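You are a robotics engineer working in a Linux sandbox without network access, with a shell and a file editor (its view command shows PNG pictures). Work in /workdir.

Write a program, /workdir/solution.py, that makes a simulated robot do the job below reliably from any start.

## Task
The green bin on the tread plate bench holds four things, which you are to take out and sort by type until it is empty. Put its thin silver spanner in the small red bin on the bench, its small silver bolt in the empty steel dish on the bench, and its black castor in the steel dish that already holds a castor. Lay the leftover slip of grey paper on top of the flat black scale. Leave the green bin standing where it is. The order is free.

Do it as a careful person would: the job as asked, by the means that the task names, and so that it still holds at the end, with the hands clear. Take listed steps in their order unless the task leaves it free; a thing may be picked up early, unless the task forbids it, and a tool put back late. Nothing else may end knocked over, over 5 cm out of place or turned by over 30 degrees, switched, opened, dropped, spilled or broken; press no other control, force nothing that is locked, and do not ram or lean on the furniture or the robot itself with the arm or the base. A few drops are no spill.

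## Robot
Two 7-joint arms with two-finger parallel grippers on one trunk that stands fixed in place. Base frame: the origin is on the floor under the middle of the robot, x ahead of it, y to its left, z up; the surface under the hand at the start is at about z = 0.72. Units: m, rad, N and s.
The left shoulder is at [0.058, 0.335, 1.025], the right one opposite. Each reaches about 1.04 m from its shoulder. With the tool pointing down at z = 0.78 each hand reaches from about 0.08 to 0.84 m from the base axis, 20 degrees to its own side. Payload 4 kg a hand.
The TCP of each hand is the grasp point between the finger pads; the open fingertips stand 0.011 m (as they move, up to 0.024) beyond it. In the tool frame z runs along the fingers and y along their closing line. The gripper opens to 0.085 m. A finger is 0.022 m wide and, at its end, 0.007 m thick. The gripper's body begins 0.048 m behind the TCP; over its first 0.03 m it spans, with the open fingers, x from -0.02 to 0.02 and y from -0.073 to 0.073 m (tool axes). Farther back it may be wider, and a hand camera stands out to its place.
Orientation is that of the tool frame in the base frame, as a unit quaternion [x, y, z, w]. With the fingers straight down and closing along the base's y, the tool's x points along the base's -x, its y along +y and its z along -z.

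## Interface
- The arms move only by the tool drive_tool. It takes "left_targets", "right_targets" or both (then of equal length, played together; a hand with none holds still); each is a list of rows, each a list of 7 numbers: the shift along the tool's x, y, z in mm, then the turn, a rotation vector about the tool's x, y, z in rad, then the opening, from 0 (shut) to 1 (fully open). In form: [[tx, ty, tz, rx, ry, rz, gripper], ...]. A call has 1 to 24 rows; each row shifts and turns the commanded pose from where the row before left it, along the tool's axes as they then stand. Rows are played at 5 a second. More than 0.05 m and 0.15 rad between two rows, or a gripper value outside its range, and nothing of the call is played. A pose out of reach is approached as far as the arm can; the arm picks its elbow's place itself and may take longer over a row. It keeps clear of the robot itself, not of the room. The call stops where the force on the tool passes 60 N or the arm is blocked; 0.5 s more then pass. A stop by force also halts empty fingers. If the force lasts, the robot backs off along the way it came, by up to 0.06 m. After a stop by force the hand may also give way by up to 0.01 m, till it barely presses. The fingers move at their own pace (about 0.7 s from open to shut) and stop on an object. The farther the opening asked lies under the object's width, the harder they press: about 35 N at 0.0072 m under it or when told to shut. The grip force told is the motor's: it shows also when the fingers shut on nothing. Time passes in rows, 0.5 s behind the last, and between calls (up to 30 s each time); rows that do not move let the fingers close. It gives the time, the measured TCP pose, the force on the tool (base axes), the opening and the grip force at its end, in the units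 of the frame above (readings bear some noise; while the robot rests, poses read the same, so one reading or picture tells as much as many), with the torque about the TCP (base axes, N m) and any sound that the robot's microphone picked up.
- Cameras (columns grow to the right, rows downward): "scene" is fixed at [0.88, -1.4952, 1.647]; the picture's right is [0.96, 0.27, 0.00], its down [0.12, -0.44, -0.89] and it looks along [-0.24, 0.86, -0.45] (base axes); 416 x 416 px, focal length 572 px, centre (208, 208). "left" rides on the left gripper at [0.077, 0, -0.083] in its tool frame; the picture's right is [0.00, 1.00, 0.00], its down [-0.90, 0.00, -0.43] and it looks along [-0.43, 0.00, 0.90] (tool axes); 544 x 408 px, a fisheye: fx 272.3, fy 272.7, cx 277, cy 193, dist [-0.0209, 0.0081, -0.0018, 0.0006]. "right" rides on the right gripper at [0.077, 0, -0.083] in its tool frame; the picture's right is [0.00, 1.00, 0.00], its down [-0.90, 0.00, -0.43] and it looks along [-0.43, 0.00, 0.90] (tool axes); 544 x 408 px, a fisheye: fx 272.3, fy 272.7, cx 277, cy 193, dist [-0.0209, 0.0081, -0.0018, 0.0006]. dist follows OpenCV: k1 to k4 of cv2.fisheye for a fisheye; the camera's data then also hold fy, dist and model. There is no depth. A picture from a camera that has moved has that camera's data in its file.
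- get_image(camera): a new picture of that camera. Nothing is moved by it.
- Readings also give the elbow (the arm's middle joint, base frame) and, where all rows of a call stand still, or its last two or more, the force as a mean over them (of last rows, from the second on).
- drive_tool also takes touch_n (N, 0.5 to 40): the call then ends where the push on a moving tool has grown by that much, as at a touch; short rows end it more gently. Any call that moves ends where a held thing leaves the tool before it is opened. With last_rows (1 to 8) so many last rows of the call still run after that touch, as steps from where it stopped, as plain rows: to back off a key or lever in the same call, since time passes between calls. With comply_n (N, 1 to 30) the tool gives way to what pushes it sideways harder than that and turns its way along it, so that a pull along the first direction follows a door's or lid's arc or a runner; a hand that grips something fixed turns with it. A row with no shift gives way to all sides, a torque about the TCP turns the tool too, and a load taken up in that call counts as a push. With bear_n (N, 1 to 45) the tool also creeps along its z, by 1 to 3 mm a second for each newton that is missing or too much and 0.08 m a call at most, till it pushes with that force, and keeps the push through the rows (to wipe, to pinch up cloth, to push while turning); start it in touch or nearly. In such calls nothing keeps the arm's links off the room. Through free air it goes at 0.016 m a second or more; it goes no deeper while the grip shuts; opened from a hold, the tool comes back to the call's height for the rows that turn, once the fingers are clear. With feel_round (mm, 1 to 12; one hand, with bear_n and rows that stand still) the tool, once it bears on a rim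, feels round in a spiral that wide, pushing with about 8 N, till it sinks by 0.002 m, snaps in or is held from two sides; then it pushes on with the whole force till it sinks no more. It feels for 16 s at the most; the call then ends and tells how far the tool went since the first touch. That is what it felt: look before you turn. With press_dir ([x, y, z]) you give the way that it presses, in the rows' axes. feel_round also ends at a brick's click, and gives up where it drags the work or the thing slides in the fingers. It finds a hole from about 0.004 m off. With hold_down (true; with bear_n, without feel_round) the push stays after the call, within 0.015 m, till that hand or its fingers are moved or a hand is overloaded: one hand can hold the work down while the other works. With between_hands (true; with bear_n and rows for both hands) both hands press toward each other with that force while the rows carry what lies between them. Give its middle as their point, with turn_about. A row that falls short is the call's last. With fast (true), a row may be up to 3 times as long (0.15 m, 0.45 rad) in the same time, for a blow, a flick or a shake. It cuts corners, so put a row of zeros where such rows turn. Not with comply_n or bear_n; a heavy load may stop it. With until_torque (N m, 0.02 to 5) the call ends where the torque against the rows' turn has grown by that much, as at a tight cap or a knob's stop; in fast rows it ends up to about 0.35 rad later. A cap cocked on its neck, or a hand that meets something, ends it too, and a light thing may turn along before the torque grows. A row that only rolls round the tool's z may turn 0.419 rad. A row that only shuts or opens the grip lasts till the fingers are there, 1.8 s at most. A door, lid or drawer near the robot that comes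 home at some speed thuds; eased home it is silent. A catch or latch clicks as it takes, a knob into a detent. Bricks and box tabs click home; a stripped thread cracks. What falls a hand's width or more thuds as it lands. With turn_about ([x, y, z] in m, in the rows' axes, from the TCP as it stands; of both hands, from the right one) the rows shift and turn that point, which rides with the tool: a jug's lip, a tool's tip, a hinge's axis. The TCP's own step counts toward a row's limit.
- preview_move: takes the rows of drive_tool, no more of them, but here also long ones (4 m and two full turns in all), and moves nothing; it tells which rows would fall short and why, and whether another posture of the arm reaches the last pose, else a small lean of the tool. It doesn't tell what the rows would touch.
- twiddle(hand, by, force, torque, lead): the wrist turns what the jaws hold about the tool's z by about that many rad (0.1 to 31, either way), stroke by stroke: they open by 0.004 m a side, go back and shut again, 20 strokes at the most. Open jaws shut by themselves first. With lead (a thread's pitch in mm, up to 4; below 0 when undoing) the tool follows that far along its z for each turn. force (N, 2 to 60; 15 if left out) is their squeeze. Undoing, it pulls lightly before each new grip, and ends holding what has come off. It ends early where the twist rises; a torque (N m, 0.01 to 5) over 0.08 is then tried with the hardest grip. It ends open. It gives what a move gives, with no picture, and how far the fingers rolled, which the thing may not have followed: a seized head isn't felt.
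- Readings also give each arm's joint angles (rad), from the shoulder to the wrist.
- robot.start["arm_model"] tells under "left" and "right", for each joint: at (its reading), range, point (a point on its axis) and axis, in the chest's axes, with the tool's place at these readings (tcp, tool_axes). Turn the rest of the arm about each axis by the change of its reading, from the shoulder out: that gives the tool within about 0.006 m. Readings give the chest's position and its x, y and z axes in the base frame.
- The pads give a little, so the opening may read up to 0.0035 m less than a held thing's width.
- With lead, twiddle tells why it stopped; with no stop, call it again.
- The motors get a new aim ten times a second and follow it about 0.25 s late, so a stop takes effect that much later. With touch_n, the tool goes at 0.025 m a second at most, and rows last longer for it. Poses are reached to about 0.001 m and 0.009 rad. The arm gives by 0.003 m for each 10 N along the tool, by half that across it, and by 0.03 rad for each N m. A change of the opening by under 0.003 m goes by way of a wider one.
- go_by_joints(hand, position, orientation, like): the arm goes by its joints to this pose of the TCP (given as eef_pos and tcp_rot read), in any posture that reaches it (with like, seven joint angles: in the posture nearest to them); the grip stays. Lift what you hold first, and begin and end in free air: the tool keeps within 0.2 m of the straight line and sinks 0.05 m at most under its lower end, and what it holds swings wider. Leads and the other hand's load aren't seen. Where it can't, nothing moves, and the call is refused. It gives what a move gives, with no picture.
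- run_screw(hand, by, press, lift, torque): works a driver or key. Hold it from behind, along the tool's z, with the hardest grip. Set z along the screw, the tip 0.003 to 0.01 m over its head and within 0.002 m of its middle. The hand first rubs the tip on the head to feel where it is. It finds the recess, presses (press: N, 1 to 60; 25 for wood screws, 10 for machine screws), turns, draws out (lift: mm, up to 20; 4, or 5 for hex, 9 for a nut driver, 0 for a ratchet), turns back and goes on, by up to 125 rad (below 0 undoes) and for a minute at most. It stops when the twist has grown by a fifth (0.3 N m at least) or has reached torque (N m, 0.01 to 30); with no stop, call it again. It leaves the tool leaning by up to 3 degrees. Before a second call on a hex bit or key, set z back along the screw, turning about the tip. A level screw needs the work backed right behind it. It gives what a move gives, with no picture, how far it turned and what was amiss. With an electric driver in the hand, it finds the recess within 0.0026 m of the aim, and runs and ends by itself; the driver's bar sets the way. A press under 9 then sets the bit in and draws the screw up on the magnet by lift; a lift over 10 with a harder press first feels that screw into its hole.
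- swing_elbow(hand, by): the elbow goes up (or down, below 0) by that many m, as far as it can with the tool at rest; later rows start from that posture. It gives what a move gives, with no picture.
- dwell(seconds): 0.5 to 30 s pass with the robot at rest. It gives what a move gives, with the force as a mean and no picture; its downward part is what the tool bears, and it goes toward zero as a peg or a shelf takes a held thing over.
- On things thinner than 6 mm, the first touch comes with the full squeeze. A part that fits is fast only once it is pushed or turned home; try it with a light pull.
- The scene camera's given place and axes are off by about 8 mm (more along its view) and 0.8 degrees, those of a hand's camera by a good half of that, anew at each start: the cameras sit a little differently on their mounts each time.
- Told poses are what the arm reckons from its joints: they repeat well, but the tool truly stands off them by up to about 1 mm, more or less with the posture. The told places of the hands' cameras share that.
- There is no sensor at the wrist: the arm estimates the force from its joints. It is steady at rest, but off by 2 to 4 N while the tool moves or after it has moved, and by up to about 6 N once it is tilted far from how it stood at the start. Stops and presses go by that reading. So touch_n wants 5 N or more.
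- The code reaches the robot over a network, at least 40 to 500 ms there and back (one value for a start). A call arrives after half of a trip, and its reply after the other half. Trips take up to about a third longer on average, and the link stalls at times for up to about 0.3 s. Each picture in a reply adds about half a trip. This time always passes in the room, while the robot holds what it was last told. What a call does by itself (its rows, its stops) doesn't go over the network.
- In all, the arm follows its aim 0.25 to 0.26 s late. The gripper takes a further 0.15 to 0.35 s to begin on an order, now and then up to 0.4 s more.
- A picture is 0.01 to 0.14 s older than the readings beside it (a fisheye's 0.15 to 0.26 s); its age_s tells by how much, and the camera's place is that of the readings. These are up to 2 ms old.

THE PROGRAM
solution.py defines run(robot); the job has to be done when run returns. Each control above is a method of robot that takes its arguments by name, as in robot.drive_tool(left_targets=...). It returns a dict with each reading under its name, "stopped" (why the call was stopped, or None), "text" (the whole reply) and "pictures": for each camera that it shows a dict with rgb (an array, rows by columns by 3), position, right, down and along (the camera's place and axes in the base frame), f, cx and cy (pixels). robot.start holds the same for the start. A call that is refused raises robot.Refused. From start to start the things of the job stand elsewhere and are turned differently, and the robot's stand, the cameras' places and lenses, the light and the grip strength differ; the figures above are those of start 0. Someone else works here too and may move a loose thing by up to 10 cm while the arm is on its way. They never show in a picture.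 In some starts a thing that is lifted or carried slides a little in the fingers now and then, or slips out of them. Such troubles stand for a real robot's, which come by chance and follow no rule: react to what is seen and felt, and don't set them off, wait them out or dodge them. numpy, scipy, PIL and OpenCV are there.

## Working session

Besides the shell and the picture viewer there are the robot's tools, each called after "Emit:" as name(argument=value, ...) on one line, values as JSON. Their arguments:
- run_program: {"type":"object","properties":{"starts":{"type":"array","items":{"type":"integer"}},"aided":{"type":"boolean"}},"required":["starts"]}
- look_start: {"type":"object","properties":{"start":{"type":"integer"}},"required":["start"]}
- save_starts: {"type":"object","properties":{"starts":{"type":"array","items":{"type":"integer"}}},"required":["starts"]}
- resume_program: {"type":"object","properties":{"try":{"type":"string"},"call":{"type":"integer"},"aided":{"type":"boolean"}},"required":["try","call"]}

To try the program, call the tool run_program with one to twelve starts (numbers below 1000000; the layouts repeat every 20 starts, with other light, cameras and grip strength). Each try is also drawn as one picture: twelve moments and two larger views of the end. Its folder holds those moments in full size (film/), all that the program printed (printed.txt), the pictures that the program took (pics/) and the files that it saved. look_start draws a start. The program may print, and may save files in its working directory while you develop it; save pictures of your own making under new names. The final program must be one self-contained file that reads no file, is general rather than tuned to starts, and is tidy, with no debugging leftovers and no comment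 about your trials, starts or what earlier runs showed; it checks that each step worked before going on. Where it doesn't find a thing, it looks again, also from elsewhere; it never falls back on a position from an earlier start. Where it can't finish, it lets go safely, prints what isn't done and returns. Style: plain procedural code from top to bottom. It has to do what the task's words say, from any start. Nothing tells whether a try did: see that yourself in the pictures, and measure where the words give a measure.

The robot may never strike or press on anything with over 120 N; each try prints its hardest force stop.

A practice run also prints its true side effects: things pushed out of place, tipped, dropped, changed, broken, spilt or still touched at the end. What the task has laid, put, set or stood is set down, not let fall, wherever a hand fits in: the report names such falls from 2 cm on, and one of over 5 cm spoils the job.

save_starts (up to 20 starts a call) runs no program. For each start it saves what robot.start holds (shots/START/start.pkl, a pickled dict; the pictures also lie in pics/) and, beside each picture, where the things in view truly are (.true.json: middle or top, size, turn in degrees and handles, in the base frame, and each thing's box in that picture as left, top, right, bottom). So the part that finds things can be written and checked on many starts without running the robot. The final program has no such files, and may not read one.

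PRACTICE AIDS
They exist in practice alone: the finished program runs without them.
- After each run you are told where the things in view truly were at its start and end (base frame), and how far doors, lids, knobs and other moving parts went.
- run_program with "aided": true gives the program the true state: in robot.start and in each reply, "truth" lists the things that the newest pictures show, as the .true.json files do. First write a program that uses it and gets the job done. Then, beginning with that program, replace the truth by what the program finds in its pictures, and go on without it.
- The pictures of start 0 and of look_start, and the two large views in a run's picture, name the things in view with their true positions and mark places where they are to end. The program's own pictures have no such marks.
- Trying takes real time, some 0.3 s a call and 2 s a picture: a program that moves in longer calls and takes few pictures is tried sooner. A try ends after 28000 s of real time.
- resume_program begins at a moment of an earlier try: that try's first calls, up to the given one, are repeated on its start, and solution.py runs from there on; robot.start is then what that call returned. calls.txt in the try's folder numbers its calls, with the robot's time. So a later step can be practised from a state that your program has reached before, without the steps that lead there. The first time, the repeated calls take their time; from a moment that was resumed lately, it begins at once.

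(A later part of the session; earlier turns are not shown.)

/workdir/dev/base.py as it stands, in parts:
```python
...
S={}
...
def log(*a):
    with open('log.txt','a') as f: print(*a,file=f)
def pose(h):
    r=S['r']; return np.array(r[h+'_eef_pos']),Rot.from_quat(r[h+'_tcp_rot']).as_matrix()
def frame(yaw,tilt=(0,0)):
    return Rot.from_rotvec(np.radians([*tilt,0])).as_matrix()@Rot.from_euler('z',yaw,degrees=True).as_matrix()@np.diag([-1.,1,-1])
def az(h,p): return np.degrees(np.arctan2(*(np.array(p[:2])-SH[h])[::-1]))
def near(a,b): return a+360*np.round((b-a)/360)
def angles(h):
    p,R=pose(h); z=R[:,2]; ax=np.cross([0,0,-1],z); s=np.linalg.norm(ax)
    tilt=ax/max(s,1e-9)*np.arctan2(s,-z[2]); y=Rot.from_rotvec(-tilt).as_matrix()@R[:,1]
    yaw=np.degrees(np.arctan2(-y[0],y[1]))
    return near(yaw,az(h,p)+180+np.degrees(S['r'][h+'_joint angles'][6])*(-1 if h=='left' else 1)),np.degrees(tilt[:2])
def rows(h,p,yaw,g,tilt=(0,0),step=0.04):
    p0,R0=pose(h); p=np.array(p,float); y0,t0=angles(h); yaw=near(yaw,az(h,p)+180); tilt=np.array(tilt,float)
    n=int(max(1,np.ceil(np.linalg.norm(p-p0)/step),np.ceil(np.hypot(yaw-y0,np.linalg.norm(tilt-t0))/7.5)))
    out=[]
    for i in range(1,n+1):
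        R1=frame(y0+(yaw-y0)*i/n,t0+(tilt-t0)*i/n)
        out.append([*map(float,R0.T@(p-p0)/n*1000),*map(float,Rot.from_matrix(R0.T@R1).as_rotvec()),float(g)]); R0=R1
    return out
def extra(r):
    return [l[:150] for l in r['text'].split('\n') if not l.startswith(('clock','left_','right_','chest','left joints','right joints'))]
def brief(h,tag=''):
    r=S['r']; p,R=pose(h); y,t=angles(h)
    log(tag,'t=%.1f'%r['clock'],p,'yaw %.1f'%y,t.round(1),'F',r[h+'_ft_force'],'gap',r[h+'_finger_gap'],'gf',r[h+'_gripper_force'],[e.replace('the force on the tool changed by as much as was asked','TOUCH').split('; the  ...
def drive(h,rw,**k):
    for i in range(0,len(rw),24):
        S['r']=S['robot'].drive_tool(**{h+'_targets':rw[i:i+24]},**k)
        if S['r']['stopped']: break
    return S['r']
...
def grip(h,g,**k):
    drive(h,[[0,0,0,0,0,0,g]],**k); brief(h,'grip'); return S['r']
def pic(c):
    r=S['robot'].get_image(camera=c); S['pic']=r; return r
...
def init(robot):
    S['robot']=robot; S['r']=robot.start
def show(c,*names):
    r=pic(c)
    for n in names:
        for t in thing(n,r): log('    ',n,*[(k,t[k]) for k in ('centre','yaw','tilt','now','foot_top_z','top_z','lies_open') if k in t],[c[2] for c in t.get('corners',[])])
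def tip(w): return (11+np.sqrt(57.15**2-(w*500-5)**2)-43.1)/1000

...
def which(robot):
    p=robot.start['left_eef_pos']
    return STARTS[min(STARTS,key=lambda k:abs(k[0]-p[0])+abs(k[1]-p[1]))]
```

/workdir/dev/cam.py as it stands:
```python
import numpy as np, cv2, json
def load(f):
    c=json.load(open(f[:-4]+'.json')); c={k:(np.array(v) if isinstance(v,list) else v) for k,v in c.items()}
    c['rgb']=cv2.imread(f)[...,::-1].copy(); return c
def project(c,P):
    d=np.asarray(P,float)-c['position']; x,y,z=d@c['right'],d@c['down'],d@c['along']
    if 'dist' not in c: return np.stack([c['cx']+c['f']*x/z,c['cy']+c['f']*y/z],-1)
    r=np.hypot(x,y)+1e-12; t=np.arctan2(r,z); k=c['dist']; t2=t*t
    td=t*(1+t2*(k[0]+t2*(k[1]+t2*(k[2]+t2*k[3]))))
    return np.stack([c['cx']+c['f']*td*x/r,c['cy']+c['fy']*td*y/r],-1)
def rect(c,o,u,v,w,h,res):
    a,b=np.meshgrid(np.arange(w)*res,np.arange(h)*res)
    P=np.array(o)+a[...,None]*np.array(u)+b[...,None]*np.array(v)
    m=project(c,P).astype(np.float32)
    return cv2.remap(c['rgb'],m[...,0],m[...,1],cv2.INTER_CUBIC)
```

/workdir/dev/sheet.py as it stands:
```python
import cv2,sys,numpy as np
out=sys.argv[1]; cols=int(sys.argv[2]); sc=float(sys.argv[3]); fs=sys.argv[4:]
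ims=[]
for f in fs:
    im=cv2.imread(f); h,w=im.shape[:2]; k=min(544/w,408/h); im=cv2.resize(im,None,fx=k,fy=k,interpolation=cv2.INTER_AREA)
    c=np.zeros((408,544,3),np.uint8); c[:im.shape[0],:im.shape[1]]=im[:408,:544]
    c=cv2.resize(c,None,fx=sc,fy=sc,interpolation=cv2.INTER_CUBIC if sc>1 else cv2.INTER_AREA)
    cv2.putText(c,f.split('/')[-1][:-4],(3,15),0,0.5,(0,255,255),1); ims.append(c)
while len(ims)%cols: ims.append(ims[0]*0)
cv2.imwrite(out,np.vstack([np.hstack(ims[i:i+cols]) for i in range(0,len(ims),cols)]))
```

```bash
cd /workdir; sh() { sed "s/[(),']//g; s/centre //; s/foot_top_z/z/; s/ \[\]$//; s/(right hand)//; s/left hand//; s/right hand//; s/move \[[^]]*\]/mv/" $1; }; echo == 0; sh runs/006_start0/log.txt | grep -v "steel parts\|bare castor wheel"; echo == 8; sh runs/006_start8/log.txt | grep -v "steel parts\|bare castor wheel\|fork\|far brake"
```

```text
== 0
mv t=17.3 [0.4764 0.0864 0.7648] yaw 270.0 [0.1 0.1] F [0.1 -0.1 1.0] gap 0.0592 gf 0.0
     bare castor [0.476 0.101 0.726] yaw -89.0 tilt 0 z [0.724 0.729]
     bare castor fork [0.476 0.096 0.746] now -1.3
grip t=19.0 [0.4761 0.0865 0.7648] yaw 270.0 [-0.4  0.1] F [-0.2 0.2 0.4] gap 0.0324 gf 35.4
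     bare castor [0.476 0.101 0.726] yaw -90.0 tilt 0 z [0.724 0.729]
     bare castor fork [0.476 0.096 0.746] now -0.7
mv t=21.0 [0.4757 0.086  0.9502] yaw 270.0 [ 0.4 -0.1] F [0.6 0.2 -2.0] gap 0.0312 gf 35.1
     bare castor [0.476 0.101 0.911] yaw -90.0 tilt 1 z [0.908 0.913]
     bare castor fork [0.476 0.096 0.93] now -0.7
mv t=24.8 [0.7502 0.4021 0.8556] yaw 269.8 [-0.1 -0.2] F [0.0 0.0 -1.4] gap 0.0312 gf 34.6
     bare castor [0.75 0.417 0.815] yaw -90.0 tilt 1 z [0.812 0.818]
     bare castor fork [0.75 0.412 0.835] now -0.7
     far brake castor [0.75 0.37 0.736] yaw -90.0 tilt 0 z [0.734 0.738]
     far brake castor fork [0.749 0.365 0.756] now -12.6
mv t=28.3 [0.7492 0.4018 0.7977] yaw 269.9 [0.2 0.1] F [-0.2 -1.4 1.0] gap 0.03 gf 35.0 [stopped in row 15 : TOUCH]
     bare castor [0.749 0.423 0.759] yaw -90.0 tilt 22 z [0.748 0.771]
     bare castor fork [0.749 0.411 0.775] now -0.4
     far brake castor [0.75 0.358 0.736] yaw -87.0 tilt 0 z [0.734 0.738]
     far brake castor fork [0.749 0.353 0.756] now -11.8
     bare castor [0.751 0.431 0.758] yaw -91.0 tilt 59 z [0.735 0.78]
     bare castor fork [0.751 0.412 0.764] now -3.6
     far brake castor [0.751 0.355 0.736] yaw -86.0 tilt 0 z [0.734 0.738]
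     far brake castor fork [0.75 0.35 0.756] now -10.4
paper 0.18 0
mv t=43.3 [0.5051 0.1903 0.7494] yaw 141.9 [-0.2  0.2] F [-0.3 -0.5 0.7] gap 0.0156 gf 0.0 [stopped in row 6 : TOUCH]
pinch t=46.8 [0.5059 0.1896 0.7489] yaw 141.9 [-0.1 -0.4] F [-0.2 0.3 6.6] gap 0.0016 gf 34.9
     paper scrap [0.506 0.189 0.725] top_z 0.732 lies_open 0.94 [0.724 0.725 0.725 0.725]
mv t=51.0 [0.4873 0.4927 0.9502] yaw 141.8 [0.1 0.2] F [0.0 -1.1 -0.8] gap 0.0016 gf 34.8
     paper scrap [0.488 0.493 0.911] top_z 0.933 lies_open 0.78 [0.895 0.895 0.896 0.894]
grip t=55.0 [0.4876 0.4911 0.7658] yaw 141.9 [-0.3 -0.3] F [0.3 0.4 0.7] gap 0.0345 gf 0.0
     paper scrap [0.497 0.502 0.744] top_z 0.757 lies_open 0.96 [0.738 0.738 0.738 0.738]
mv t=66.1 [ 0.5141 -0.1187  0.758 ] yaw 269.7 [0. 0.] F [-1.0 0.2 0.8] gap 0.0 gf 27.9 [stopped in row 12 : TOUCH]
mv t=71.3 [ 0.5531 -0.1192  0.7581] yaw 270.1 [ 0.  -0.2] F [-0.5 -0.6 1.3] gap 0.0 gf 25.1 [stopped in row 12 : TOUCH]
mv t=75.9 [ 0.5598 -0.1193  0.7581] yaw 270.2 [-0.2 -0. ] F [0.9 -0.7 -0.2] gap 0.0 gf 25.0 [stopped in row 12 : TOUCH]
mv t=80.6 [ 0.5657 -0.1184  0.758 ] yaw 269.9 [0.  0.2] F [-0.6 -1.6 1.2] gap 0.0 gf 27.9 [stopped in row 12 : TOUCH]
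mv t=85.1 [ 0.5707 -0.1187  0.7615] yaw 270.2 [-0.2  0.1] F [-2.1 -1.1 1.5] gap 0.0 gf 28.0 [stopped in row 11 : TOUCH]
mv t=88.8 [ 0.577  -0.1185  0.7799] yaw 269.8 [ 0.3 -0. ] F [-1.9 -0.7 3.3] gap 0.0 gf 28.6 [stopped in row 7 : TOUCH]
== 8
mv t=11.9 [0.476  0.0864 0.7895] yaw 270.0 [ 0.  -0.2] F [0.3 0.7 2.8] gap 0.0592 gf 0.1
     bare castor [0.476 0.101 0.726] yaw -89.0 tilt 0 z [0.724 0.729]
grip t=13.7 [0.4761 0.0866 0.7901] yaw 270.0 [-0.1 -0.1] F [0.4 1.3 2.9] gap 0.0296 gf 27.7
     bare castor [0.476 0.102 0.726] yaw -89.0 tilt 0 z [0.724 0.729]
mv t=16.0 [0.4759 0.0865 0.9508] yaw 270.0 [-0.1 -0.1] F [0.1 0.3 1.5] gap 0.0296 gf 27.8
     bare castor [0.476 0.101 0.887] yaw -89.0 tilt 0 z [0.885 0.889]
mv t=19.7 [0.704  0.3558 0.8816] yaw 270.0 [-0.2  0. ] F [0.6 1.6 2.5] gap 0.0296 gf 27.7
     bare castor [0.704 0.37 0.818] yaw -90.0 tilt 0 z [0.815 0.82]
mv t=23.4 [0.704  0.3562 0.8281] yaw 269.8 [-0.2  0. ] F [0.1 1.5 3.1] gap 0.0296 gf 28.1 [stopped in row 13 : TOUCH]
     bare castor [0.704 0.371 0.764] yaw -89.0 tilt 0 z [0.762 0.767]
     bare castor [0.704 0.371 0.752] yaw -95.0 tilt 33 z [0.736 0.768]
paper 0.36 0.09
mv t=38.7 [0.5056 0.1891 0.7486] yaw 141.7 [-0.   0.3] F [-0.6 2.2 4.0] gap 0.0304 gf 0.1 [stopped in row 6 : TOUCH]
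pinch t=42.5 [0.5067 0.1891 0.7492] yaw 141.8 [-0.1 -0.1] F [0.5 1.7 8.2] gap 0.0064 gf 0.3
     paper scrap [0.506 0.19 0.726] top_z 0.739 lies_open 0.86 [0.724 0.725 0.725 0.724]
mv t=47.0 [0.4808 0.4384 0.95  ] yaw 142.3 [-0.1  0. ] F [0.3 0.2 2.6] gap 0.0064 gf 0.3
     paper scrap [0.479 0.437 0.915] top_z 0.939 lies_open 0.69 [0.893 0.894 0.899 0.9]
grip t=51.2 [0.4805 0.4363 0.766 ] yaw 141.8 [0.2 0.2] F [0.6 0.5 3.1] gap 0.0344 gf 0.0
     paper scrap [0.486 0.445 0.746] top_z 0.763 lies_open 0.9 [0.738 0.738 0.738 0.738]
mv t=65.1 [0.4858 0.023  0.7602] yaw 270.0 [-0.4 -0.2] F [-1.8 0.4 1.5] gap 0.0253 gf 0.0
mv t=67.2 [0.4855 0.0221 0.7479] yaw 270.0 [ 0.1 -0.1] F [-1.5 0.4 2.0] gap 0.0253 gf 1.0 [stopped in row 7 : TOUCH]
mv t=68.1 [0.4855 0.0233 0.7486] yaw 270.0 [ 0.2 -0.2] F [-1.7 0.3 0.4] gap 0.0253 gf 0.1
grip t=70.3 [0.4852 0.0232 0.7486] yaw 269.9 [ 0.1 -0.2] F [-0.7 0.4 2.0] gap 0.0112 gf 27.7
mv t=71.8 [0.4855 0.025  0.9002] yaw 270.4 [-0.1  0.1] F [-0.8 1.3 -0.9] gap 0.0112 gf 27.7
     castor bolt [0.486 0.026 0.879] yaw -89.0 tilt 7 z [0.873 0.886]
mv t=78.7 [ 0.5198 -0.1202  0.7592] yaw 270.0 [0.2 0.1] F [-2.7 -0.7 1.6] gap 0.0112 gf 28.1 [stopped in row 7 : TOUCH]
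grip t=80.0 [ 0.5198 -0.1202  0.7592] yaw 270.0 [0.2 0.1] F [-2.5 -0.6 1.2] gap 0.0259 gf 0.0
mv t=82.4 [ 0.5203 -0.1204  0.9191] yaw 269.9 [-0.  -0.2] F [-1.6 2.0 0.8] gap 0.0848 gf 0.0
     castor bolt [0.52 -0.119 0.738] yaw -89.0 tilt 8 z [0.732 0.744]
mv t=92.3 [0.5202 0.0749 0.7441] yaw 269.8 [-0.  -0.2] F [-0.8 0.6 1.2] gap 0.0848 gf 0.1
mv t=94.2 [0.5201 0.0754 0.7348] yaw 269.9 [0.1 0.1] F [-1.0 -0.4 1.4] gap 0.0851 gf 0.2 [stopped in row 6 : TOUCH]
     spanner [0.55 0.075 0.728] yaw -90.0 tilt 1 z [0.722 0.733]
sweep t=97.6 [0.5202 0.0751 0.7501] yaw 270.0 [0.2 0.3] F [-2.5 0.0 -0.2] gap 0.0203 gf 0.1
     spanner [0.525 0.075 0.728] yaw -90.0 tilt 1 z [0.722 0.733]
grip t=99.3 [0.5203 0.0749 0.75  ] yaw 269.9 [0.2 0.3] F [-2.9 0.1 -0.2] gap 0.0136 gf 28.5
     spanner [0.521 0.075 0.728] yaw -90.0 tilt 1 z [0.722 0.733]
mv t=101.7 [0.5205 0.0748 0.9296] yaw 270.0 [ 0.2 -0.2] F [-2.0 0.7 -3.0] gap 0.0136 gf 28.2
     spanner [0.522 0.075 0.907] yaw -90.0 tilt 1 z [0.902 0.913]
mv t=106.5 [ 0.5145 -0.3266  0.9304] yaw 135.1 [ 0.1 -0.1] F [-1.5 0.9 -1.0] gap 0.0136 gf 28.1
     spanner [0.514 -0.328 0.909] yaw 136.0 tilt 1 z [0.903 0.914]
     small red spares bin [0.513 -0.327 0.77] yaw -135.0 tilt 0 z [0.72 0.82]
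mv t=112.8 [ 0.5126 -0.3275  0.8003] yaw 135.3 [-0.  -0.1] F [-1.0 1.6 0.2] gap 0.0136 gf 27.5
mv t=116.0 [ 0.5131 -0.3275  0.7593] yaw 134.9 [-0.   0.3] F [-0.7 1.3 0.9] gap 0.0136 gf 27.6 [stopped in row 13 : TOUCH]
     spanner [0.513 -0.328 0.737] yaw 136.0 tilt 0 z [0.732 0.742]
     small red spares bin [0.513 -0.327 0.77] yaw -135.0 tilt 0 z [0.72 0.82]
grip t=122.0 [ 0.5131 -0.3275  0.7593] yaw 134.9 [-0.   0.3] F [-0.1 0.9 0.3] gap 0.0163 gf 0.0
mv t=124.6 [ 0.513  -0.3269  0.9304] yaw 134.9 [-0.  -0.1] F [-2.1 -0.1 -1.4] gap 0.0216 gf 0.0
     spanner [0.512 -0.329 0.728] yaw 136.0 tilt 1 z [0.722 0.733]
     small red spares bin [0.513 -0.327 0.77] yaw -135.0 tilt 0 z [0.72 0.82]
```

```bash
cd /workdir; sh() { sed "s/[(),']//g; s/centre //; s/foot_top_z/z/; s/ \[\]$//; s/(right hand)//; s/left hand//; s/right hand//; s/move \[[^]]*\]/mv/" $1; }; sh runs/006_start13/log.txt | grep -v "steel parts\|bare castor wheel\|fork\|far brake\|bolt" | sed -n '1,20p;34,50p'; python3 dev/sheet.py dev/s.png 3 0.7 $(for s in 0 8 13; do ls runs/006_start$s/pics/*left.png | sed -n '4p;6p;7p'; done)
```

```text
joints t=9.1 [0.4502 0.2501 1.0503] yaw 120.2 [ 0.2 -0.1] F [-0.8 -0.5 1.2] gap 0.0851 gf 0.0
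[0.016 0.234 -0.236 1.585 0.059 1.328 0.787]
mv t=21.0 [0.4769 0.0876 0.7545] yaw 270.0 [-0.2  0. ] F [-0.6 -0.8 0.5] gap 0.0592 gf 0.1
     bare castor [0.476 0.101 0.726] yaw -89.0 tilt 0 z [0.724 0.729]
grip t=22.9 [0.4766 0.0875 0.755 ] yaw 270.0 [ 0.2 -0.2] F [-0.4 -0.2 -0.1] gap 0.0356 gf 24.7
     bare castor [0.477 0.101 0.726] yaw -90.0 tilt 0 z [0.724 0.729]
mv t=25.0 [0.4756 0.0879 0.9496] yaw 270.0 [-0.2  0.1] F [-0.2 -0.7 -1.6] gap 0.0356 gf 24.5
     bare castor [0.476 0.101 0.921] yaw -90.0 tilt 0 z [0.919 0.924]
mv t=32.8 [0.7508 0.4297 0.8472] yaw 89.8 [-0.  -0.2] F [-0.8 -0.4 -0.7] gap 0.0353 gf 24.3
     bare castor [0.751 0.416 0.819] yaw 90.0 tilt 1 z [0.817 0.822]
mv t=36.4 [0.7499 0.4303 0.7889] yaw 89.8 [ 0.1 -0.2] F [-0.6 -0.5 0.5] gap 0.0324 gf 24.2 [stopped in row 14 : TOUCH]
     bare castor [0.75 0.415 0.759] yaw 90.0 tilt 15 z [0.75 0.767]
     bare castor [0.75 0.416 0.75] yaw 90.0 tilt 35 z [0.734 0.767]
paper 0.5 0.16
mv t=48.6 [0.506  0.1893 0.747 ] yaw 141.8 [-0.2  0.2] F [-1.8 -0.2 1.8] gap 0.0419 gf 0.0 [stopped in row 7 : TOUCH]
pinch t=52.1 [0.5076 0.1894 0.7491] yaw 141.9 [-0.3 -0.1] F [-0.7 -0.2 7.8] gap 0.0121 gf 0.9
     paper scrap [0.508 0.19 0.727] top_z 0.742 lies_open 0.81 [0.724 0.725 0.725 0.724]
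mv t=56.6 [0.5288 0.4992 0.9495] yaw 141.9 [-0.1 -0.1] F [-1.6 -1.0 -0.2] gap 0.0137 gf 0.0
     paper scrap [0.507 0.193 0.738] top_z 0.759 lies_open 0.81 [0.724 0.724 0.724 0.724]
grip t=60.8 [0.5284 0.4992 0.7658] yaw 142.0 [ 0.1 -0. ] F [-1.3 -0.4 0.4] gap 0.0344 gf 0.0
     spanner [0.524 0.074 0.728] yaw -88.0 tilt 1 z [0.722 0.733]
grip t=108.8 [0.5207 0.0759 0.7492] yaw 269.7 [0.2 0.1] F [-0.1 0.0 2.1] gap 0.0137 gf 25.3
     spanner [0.522 0.074 0.728] yaw -89.0 tilt 1 z [0.722 0.733]
mv t=111.0 [0.5196 0.0743 0.9305] yaw 270.2 [-0.2 -0.3] F [1.8 -1.1 0.4] gap 0.0137 gf 25.2
     spanner [0.521 0.073 0.909] yaw -89.0 tilt 0 z [0.904 0.914]
mv t=116.3 [ 0.512  -0.3542  0.9284] yaw 103.1 [0.4 0.4] F [2.8 0.5 -1.2] gap 0.0137 gf 24.8
     spanner [0.511 -0.353 0.907] yaw 104.0 tilt 0 z [0.902 0.912]
     small red spares bin [0.512 -0.354 0.77] yaw -167.0 tilt 0 z [0.72 0.82]
mv t=122.1 [ 0.5127 -0.3537  0.8001] yaw 102.7 [-0.  0.] F [1.8 0.1 1.2] gap 0.0137 gf 24.7
mv t=125.3 [ 0.5135 -0.3547  0.7592] yaw 103.1 [-0.3 -0.6] F [2.4 -0.6 2.9] gap 0.0137 gf 25.5 [stopped in row 13 : TOUCH]
     spanner [0.512 -0.354 0.738] yaw 104.0 tilt 1 z [0.732 0.744]
     small red spares bin [0.512 -0.354 0.77] yaw -167.0 tilt 0 z [0.72 0.82]
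grip t=131.1 [ 0.513  -0.3539  0.7594] yaw 103.0 [-0.1 -0.3] F [-0.1 -1.6 1.1] gap 0.0164 gf 0.0
mv t=133.4 [ 0.5122 -0.3536  0.9302] yaw 103.1 [-0.3 -0. ] F [1.2 -0.2 1.3] gap 0.0216 gf 0.0
     spanner [0.512 -0.352 0.728] yaw 104.0 tilt 1 z [0.722 0.733]
     small red spares bin [0.512 -0.354 0.77] yaw -167.0 tilt 0 z [0.72 0.82]
```

View /workdir/dev/s.png

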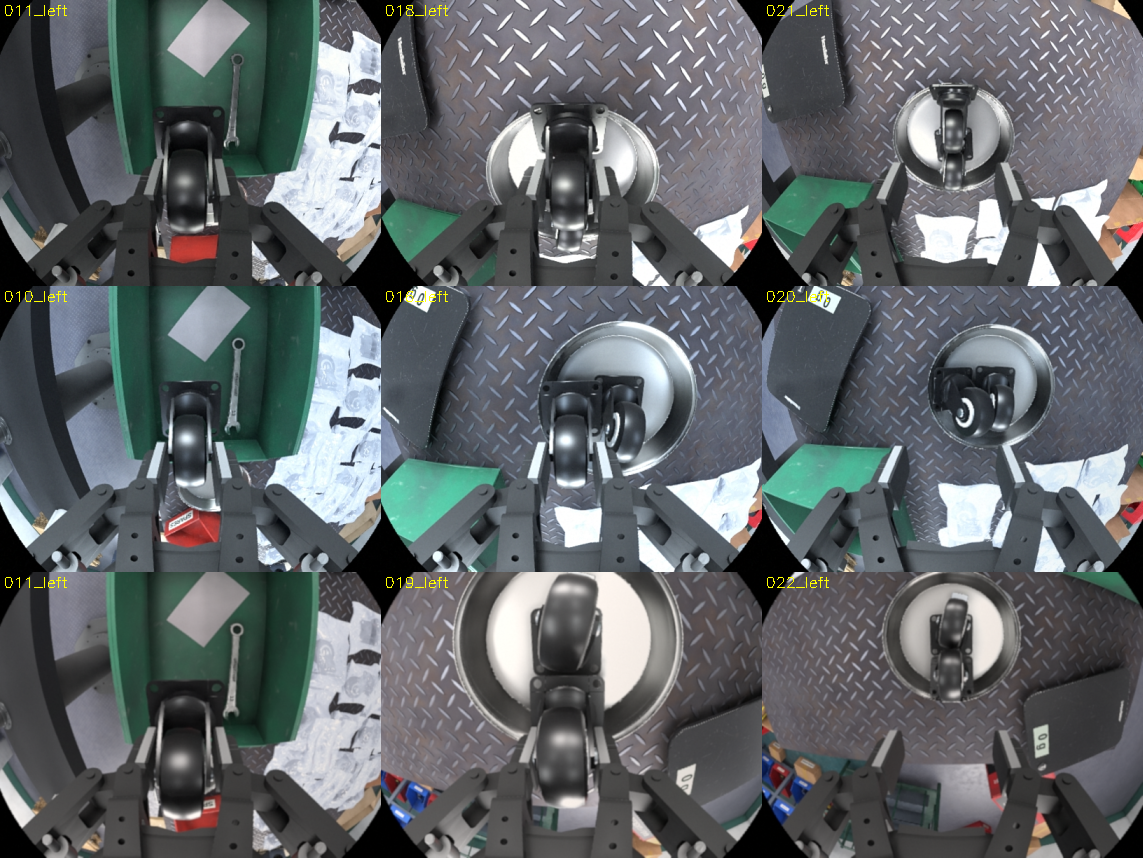

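```bash
cd /workdir
python3 - <<'E'
import sys; sys.path.insert(0,'dev')
from cam import *
def grid(im,x0,z0,res):
    im=(255*(im/255.)**0.6).astype(np.uint8)
    for i in range(0,im.shape[1],40):
        im[:,i]=(im[:,i]*0.6+np.array([100,100,0])).astype(np.uint8); cv2.putText(im,str(int(round(x0+i*res))),(i+1,im.shape[0]-3),0,0.35,(255,255,255),1)
    for j in range(0,im.shape[0],40):
        im[j]=(im[j]*0.6+np.array([100,100,0])).astype(np.uint8); cv2.putText(im,str(int(round(z0-j*res))),(1,j-2),0,0.35,(255,255,255),1)
    return im
c=load('runs/002_start0/pics/000_right.png')
c=load('shots/0/pics/000_right.png')
a=grid(rect(c,[0.603,0.12-0.18,0.88],[0,1,0],[0,0,-1],720,340,0.0005),-180,160,0.5)
c=load('runs/002_start0/pics/030_right.png')
u=np.array([np.cos(np.radians(93)),np.sin(np.radians(93)),0]); v=np.array([-u[1],u[0],0])
o=np.array([0.519,-0.36,0.88])
c=load('shots/0/pics/000_right.png')
b=grid(rect(c,o+u*0.065-v*0.18,v,[0,0,-1],720,340,0.0005),-180,160,0.5)
c=load('runs/002_start0/pics/002_right.png')
d=grid(rect(c,o-[0,0,0.06]+u*0.08-v*0.18,v,-u,720,340,0.0005),-180,80,0.5)
c=load('runs/002_start0/pics/005_left.png');c=load('shots/5/pics/000_left.png')
e=grid(rect(c,[0.505+0.12,0.07-0.18,0.86],[0,1,0],[-1,0,0],720,340,0.0005),-180,120,0.5)
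cv2.imwrite('dev/s.png',np.vstack([np.hstack([a,b]),np.hstack([e,d])])[...,::-1])
E
```

```text
(no output)
```

View /workdir/dev/s.png

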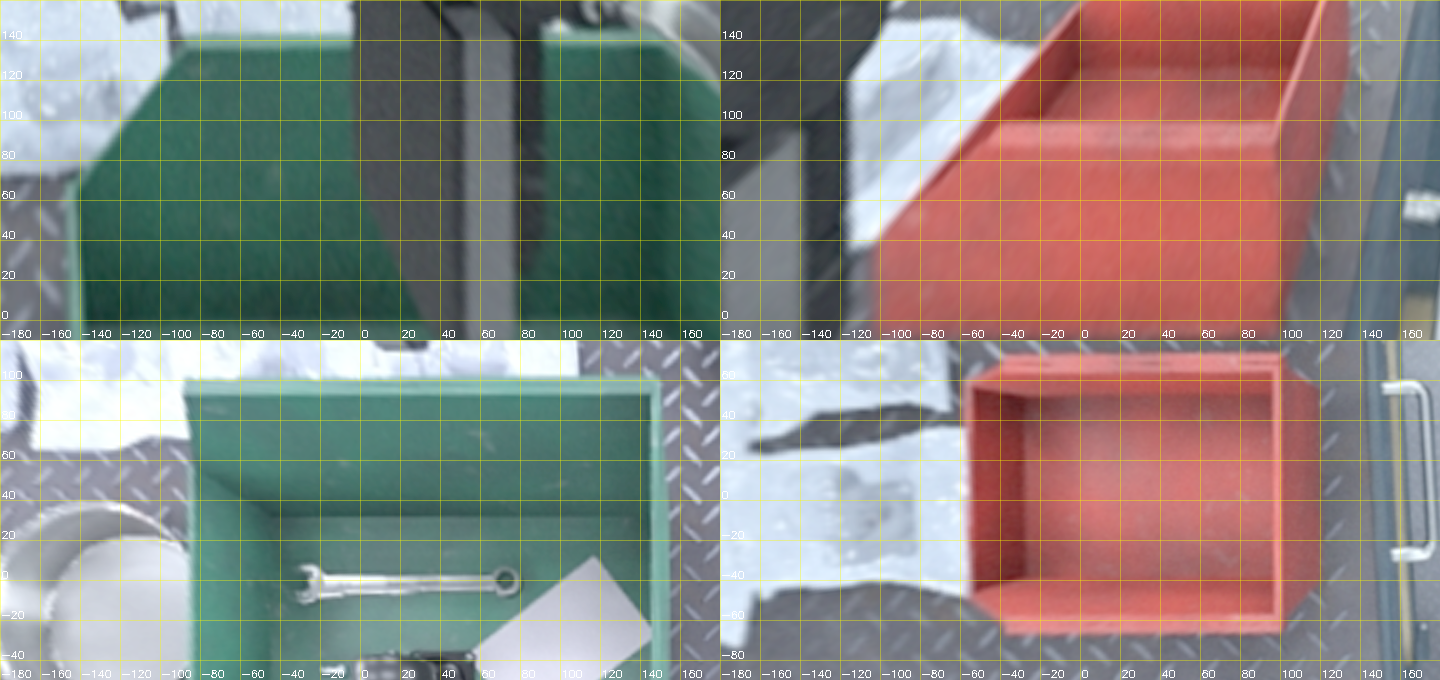

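```bash
cd /workdir
cat > dev/e6.py <<'E'
NAMES=('bare castor','bare castor wheel','bare castor fork','castor bolt','spanner','paper scrap','kitchen scale','small red spares bin','large green spares bin','steel parts dish','far brake castor','far brake castor wheel','far brake castor fork')
W={}; META=[]
def note(r):
    for t in r['truth']:
        n=t['name']
        if n not in NAMES: continue
        if n=='steel parts dish': n='dishL' if t['centre'][1]>0.1 else 'dishR'
        if n in W and np.linalg.norm(np.subtract(W[n]['centre'],t['centre']))>0.006 and not any(k in n for k in S.get('busy',())) and 'wheel' not in n and 'fork' not in n:
            log('MOVED',n,W[n]['centre'],W[n].get('yaw'),'->',t['centre'],t.get('yaw'),t.get('tilt'),'at',S['r']['clock'],S.get('tag'))
        W[n]=t
def look(h,tag):
    S['tag']=tag
    r=pic(h); note(r)
    META.append(dict(tag=tag,hand=h,pos=S['r'][h+'_eef_pos'],rot=S['r'][h+'_tcp_rot'],gap=S['r'][h+'_finger_gap'],truth={k:dict(v) for k,v in W.items()}))
    pickle.dump(META,open('meta.pkl','wb'))
def go(h,p,yaw,g,**k):
    r=drive(h,rows(h,p,yaw,g,k.pop('tilt',(0,0)),k.pop('step',0.04))+([[0,0,0,0,0,0,g]] if not k else []),**k)
    e=[x for x in extra(r) if 'as much as was asked' not in x]
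    if e: brief(h,'EVENT %s %s'%(S.get('tag'),np.round(p,3)))
    return r
def C(n): return np.array(W[n]['centre'])
def gap(h): return S['r'][h+'_finger_gap']
def best(h,p,yaw):
    return min((yaw,yaw+180),key=lambda y:abs(near(y,az(h,p)+180)-az(h,p)-180-20))
def binlook(h,tag,g=1):
    b=C('large green spares bin'); p,_=pose(h)
    go(h,[p[0],p[1],max(p[2],0.93)],angles(h)[0],g)
    go(h,[b[0]-0.03,b[1],0.92],180,g); look(h,tag)
def above(h,p,yaw,tag,g,z=0.91):
    f=frame(yaw)[:,0]
    go(h,[p[0]-f[0]*0.03,p[1]-f[1]*0.03,z],yaw,g); look(h,tag)
def castor():
    h='left'; binlook(h,'bin castor')
    for k in range(2):
        w=C('bare castor wheel'); a=W['bare castor wheel']['axis']; yaw=np.degrees(np.arctan2(a[1],a[0]))+270
        if W['bare castor']['tilt']>20: log('castor on its side',W['bare castor'],W['bare castor wheel']); above(h,w,180,'fallen castor',1); return
        go(h,[w[0],w[1],0.92],yaw,0.7); go(h,[w[0],w[1],0.83],yaw,0.7,step=0.02); look(h,'near castor')
        if np.linalg.norm(C('bare castor wheel')-w)>0.005: go(h,[w[0],w[1],0.92],yaw,0.7); binlook(h,'bin castor2'); continue
        break
    S['busy']=['bare castor']
    go(h,[w[0],w[1],w[2]+0.018],yaw,0.7,step=0.02,touch_n=10); grip(h,0)
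    go(h,[w[0],w[1],0.95],yaw,0,step=0.03); look(h,'held castor'); brief(h,'held')
    d=C('dishL'); go(h,[d[0]-0.06,d[1]-0.05,0.95],yaw,0); go(h,[d[0]-0.08,d[1]-0.05,0.88],270,0); look(h,'carry castor'); brief(h,'carried')
    if gap(h)<0.01: log('LOST',W['bare castor']); above(h,C('bare castor'),180,'fallen castor',1,0.95); return
    d=C('dishL'); t=d[:2]+[-0.029,-0.014]
    go(h,[*t,0.86],270,0); go(h,[*t,0.785],270,0,step=0.005,touch_n=5); brief(h,'set'); grip(h,0.48)
    go(h,[*t,0.86],270,0.48,step=0.02); look(h,'placed castor'); S['busy']=[]
    log('castor',W['bare castor'],C('dishL'))
    go(h,[0.65,d[1],0.95],200,1)
def resident():
    h='left'; d=C('dishL'); go(h,[0.62,d[1],0.95],90,1)
    go(h,[d[0]-0.08,d[1]+0.04,0.88],90,1); look(h,'dishL a')
    go(h,[d[0]-0.08,d[1]-0.04,0.88],270,1); look(h,'dishL b')
    w=C('far brake castor wheel'); a=W['far brake castor wheel']['axis']; yaw=np.degrees(np.arctan2(a[1],a[0]))+270
    tl=(0,0)
    go(h,[w[0],w[1],0.84],yaw,0.7); look(h,'near resident'); w=C('far brake castor wheel')
    S['busy']=['far brake']
    go(h,[w[0],w[1],w[2]+0.018],yaw,0.7,step=0.02,touch_n=10); grip(h,0); q,_=pose(h); look(h,'resident held')
    go(h,q+[0,0,0.002],yaw,0); go(h,q+[0.029,0,0.002],yaw,0,step=0.01); brief(h,'shifted'); go(h,q+[0.029,0,0],yaw,0); grip(h,0.6)
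    go(h,q+[0.02,0,0.06],yaw,0.6,step=0.02); look(h,'resident moved'); S['busy']=[]
    log('resident',W['far brake castor'],W['far brake castor fork']['now'])
    go(h,[0.65,d[1],0.95],200,1)
def paper():
    h='left'; binlook(h,'bin paper'); g0=0.2
    for k in range(3):
        p=C('paper scrap'); c=np.array(W['paper scrap']['own_corners']); u=c[0]-c[1]; yaw=best(h,p,np.degrees(np.arctan2(u[1],u[0]))+90)
        off=u/np.linalg.norm(u)*-0.03*(S['s']%2)
        go(h,[*(p+off)[:2],0.92],yaw,g0); go(h,[*(p+off)[:2],0.80],yaw,g0,step=0.02,touch_n=10); look(h,'near paper')
        if np.linalg.norm(C('paper scrap')-p)>0.005: go(h,[p[0],p[1],0.92],yaw,g0); binlook(h,'bin paper2'); continue
        S['busy']=['paper']
        go(h,[*(p+off)[:2],0.72],yaw,g0,step=0.004,touch_n=6)
        drive(h,[[0,0,0,0,0,0,g0]]*2+[[0,0,0,0,0,0,g] for g in np.linspace(g0,0,5)[1:]]+[[0,0,0,0,0,0,0]]*2,bear_n=8)
        go(h,[*(p+off)[:2],0.94],yaw,0,step=0.03); look(h,'held paper'); brief(h,'held')
        sc=C('kitchen scale'); go(h,[sc[0],sc[1]-0.1,0.94],yaw,0); look(h,'carry paper'); brief(h,'carried')
        if gap(h)<0.0007: log('LOST',W['paper scrap']); above(h,C('paper scrap'),180,'fallen paper',1,0.95); S['busy']=[]; continue
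        sc=C('kitchen scale')+off
        go(h,[sc[0],sc[1],0.9],yaw,0); go(h,[sc[0],sc[1],0.765],yaw,0,step=0.015); drive(h,[[0,0,0,0,0,0,g] for g in (0.1,0.2,0.3,0.4)])
        go(h,[sc[0],sc[1],0.82],yaw,0.4,step=0.02); above(h,sc,180,'placed paper',1); S['busy']=[]
        t=W['paper scrap']; log('paper',t['centre'],t['top_z'],t['lies_open'],C('kitchen scale')); break
    go(h,[0.5,0.45,1.0],180,1)
def bolt():
    h='right'; binlook(h,'bin bolt')
    for k in range(3):
        p=C('castor bolt'); yaw=near(W['castor bolt']['yaw'],270)
        if abs(yaw-270)>90: yaw-=180
        go(h,[*p[:2],0.92],yaw,0.35); go(h,[*p[:2],0.80],yaw,0.35,step=0.02,touch_n=10); look(h,'near bolt')
        if np.linalg.norm(C('castor bolt')-p)>0.005: go(h,[p[0],p[1],0.92],yaw,0.35); binlook(h,'bin bolt2'); continue
        S['busy']=['bolt']
        go(h,[*p[:2],0.73],yaw,0.35,step=0.004,touch_n=5); q,_=pose(h); go(h,q+[0,0,0.001],yaw,0.35); grip(h,0)
        go(h,[*p[:2],0.89],yaw,0,step=0.03); look(h,'held bolt'); brief(h,'held')
        d=C('dishR'); go(h,[*d[:2],0.89],yaw,0); look(h,'carry bolt'); brief(h,'carried')
        if gap(h)<0.003: log('LOST',W['castor bolt']); above(h,C('castor bolt'),180,'fallen bolt',1); S['busy']=[]; continue
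        d=C('dishR'); go(h,[*d[:2],0.775],yaw,0,step=0.02); go(h,[*d[:2],0.74],yaw,0,step=0.004,touch_n=5); grip(h,0.3)
        go(h,[*d[:2],0.89],yaw,0.3,step=0.02); look(h,'placed bolt'); S['busy']=[]; log('bolt',C('castor bolt'),C('dishR')); break
def spanner():
    h='right'; binlook(h,'bin spanner')
    for k in range(3):
        p=C('spanner'); yaw=near(W['spanner']['yaw'],270); b=C('large green spares bin')
        if abs(yaw-270)>90: yaw-=180
        o=frame(yaw)[:,1]; q=p+o*np.clip((b-p)@o,-0.029,0.029)*(abs(p[1]-b[1])<0.15)
        go(h,[*q[:2],0.92],yaw,1); go(h,[*q[:2],0.80],yaw,1,step=0.02,touch_n=10); look(h,'near spanner')
        if np.linalg.norm(C('spanner')-p)>0.005: go(h,[q[0],q[1],0.92],yaw,1); binlook(h,'bin spanner2'); continue
        S['busy']=['spanner']
        go(h,[*q[:2],0.72],yaw,1,step=0.004,touch_n=5); ws=np.linspace(0.085,0.02,12)
        drive(h,[[0,0,-1.0,0,0,0,1]]+[[0,0,-1000*(tip(b_)-tip(a_)),0,0,0,b_/0.085] for a_,b_ in zip(ws,ws[1:])]); grip(h,0)
        go(h,[*q[:2],0.93],yaw,0,step=0.03); look(h,'held spanner'); brief(h,'held')
        e=C('small red spares bin'); yaw=best(h,e,W['small red spares bin']['yaw']+90)
        go(h,[*e[:2],0.93],yaw,0); look(h,'carry spanner'); brief(h,'carried')
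        if gap(h)<0.003: log('LOST',W['spanner']); above(h,C('spanner'),180,'fallen spanner',1); S['busy']=[]; continue
        e=C('small red spares bin'); yaw=best(h,e,W['small red spares bin']['yaw']+90)
        go(h,[*e[:2],0.88],yaw,0); go(h,[*e[:2],0.74],yaw,0,step=0.005,touch_n=5); q,_=pose(h); go(h,q+[0,0,0.003],yaw,0); grip(h,0.23)
        go(h,[*e[:2],0.93],yaw,0.23,step=0.02); above(h,e,yaw,'placed spanner',1); S['busy']=[]; log('spanner',C('spanner'),C('small red spares bin')); break
def run(robot):
    init(robot); S['s']=which(robot); note(robot.start)
    for h,sg in (('left',1),('right',-1)):
        try: S['r']=robot.go_by_joints(hand=h,position=[0.5,0.3*sg+0.077,1.0],orientation=list(Rot.from_matrix(frame(90)).as_quat()),like=[0,0.3,-0.3,1.5,0,1.4,1.4*sg])
        except robot.Refused as e: log('refused',h,e)
        log(h,S['r'][h+'_joint angles'])
        for x,y,yaw in ((0.5,0.3*sg+0.077,90),(0.423,0.3*sg,180),(0.5,0.3*sg-0.077,270),(0.58,0.3*sg-0.05*sg,180)):
            go(h,[x,y,1.0],yaw,1); look(h,'survey')
        go(h,[0.45,0.42*sg,1.0],180,1)
    resident(); castor(); paper(); bolt(); spanner()
    binlook('right','bin end'); go('right',[0.45,-0.3,1.0],180,1); look('right','end'); look('left','end')
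E
cat dev/base.py dev/e6.py > solution.py
```

```text
(no output)
```

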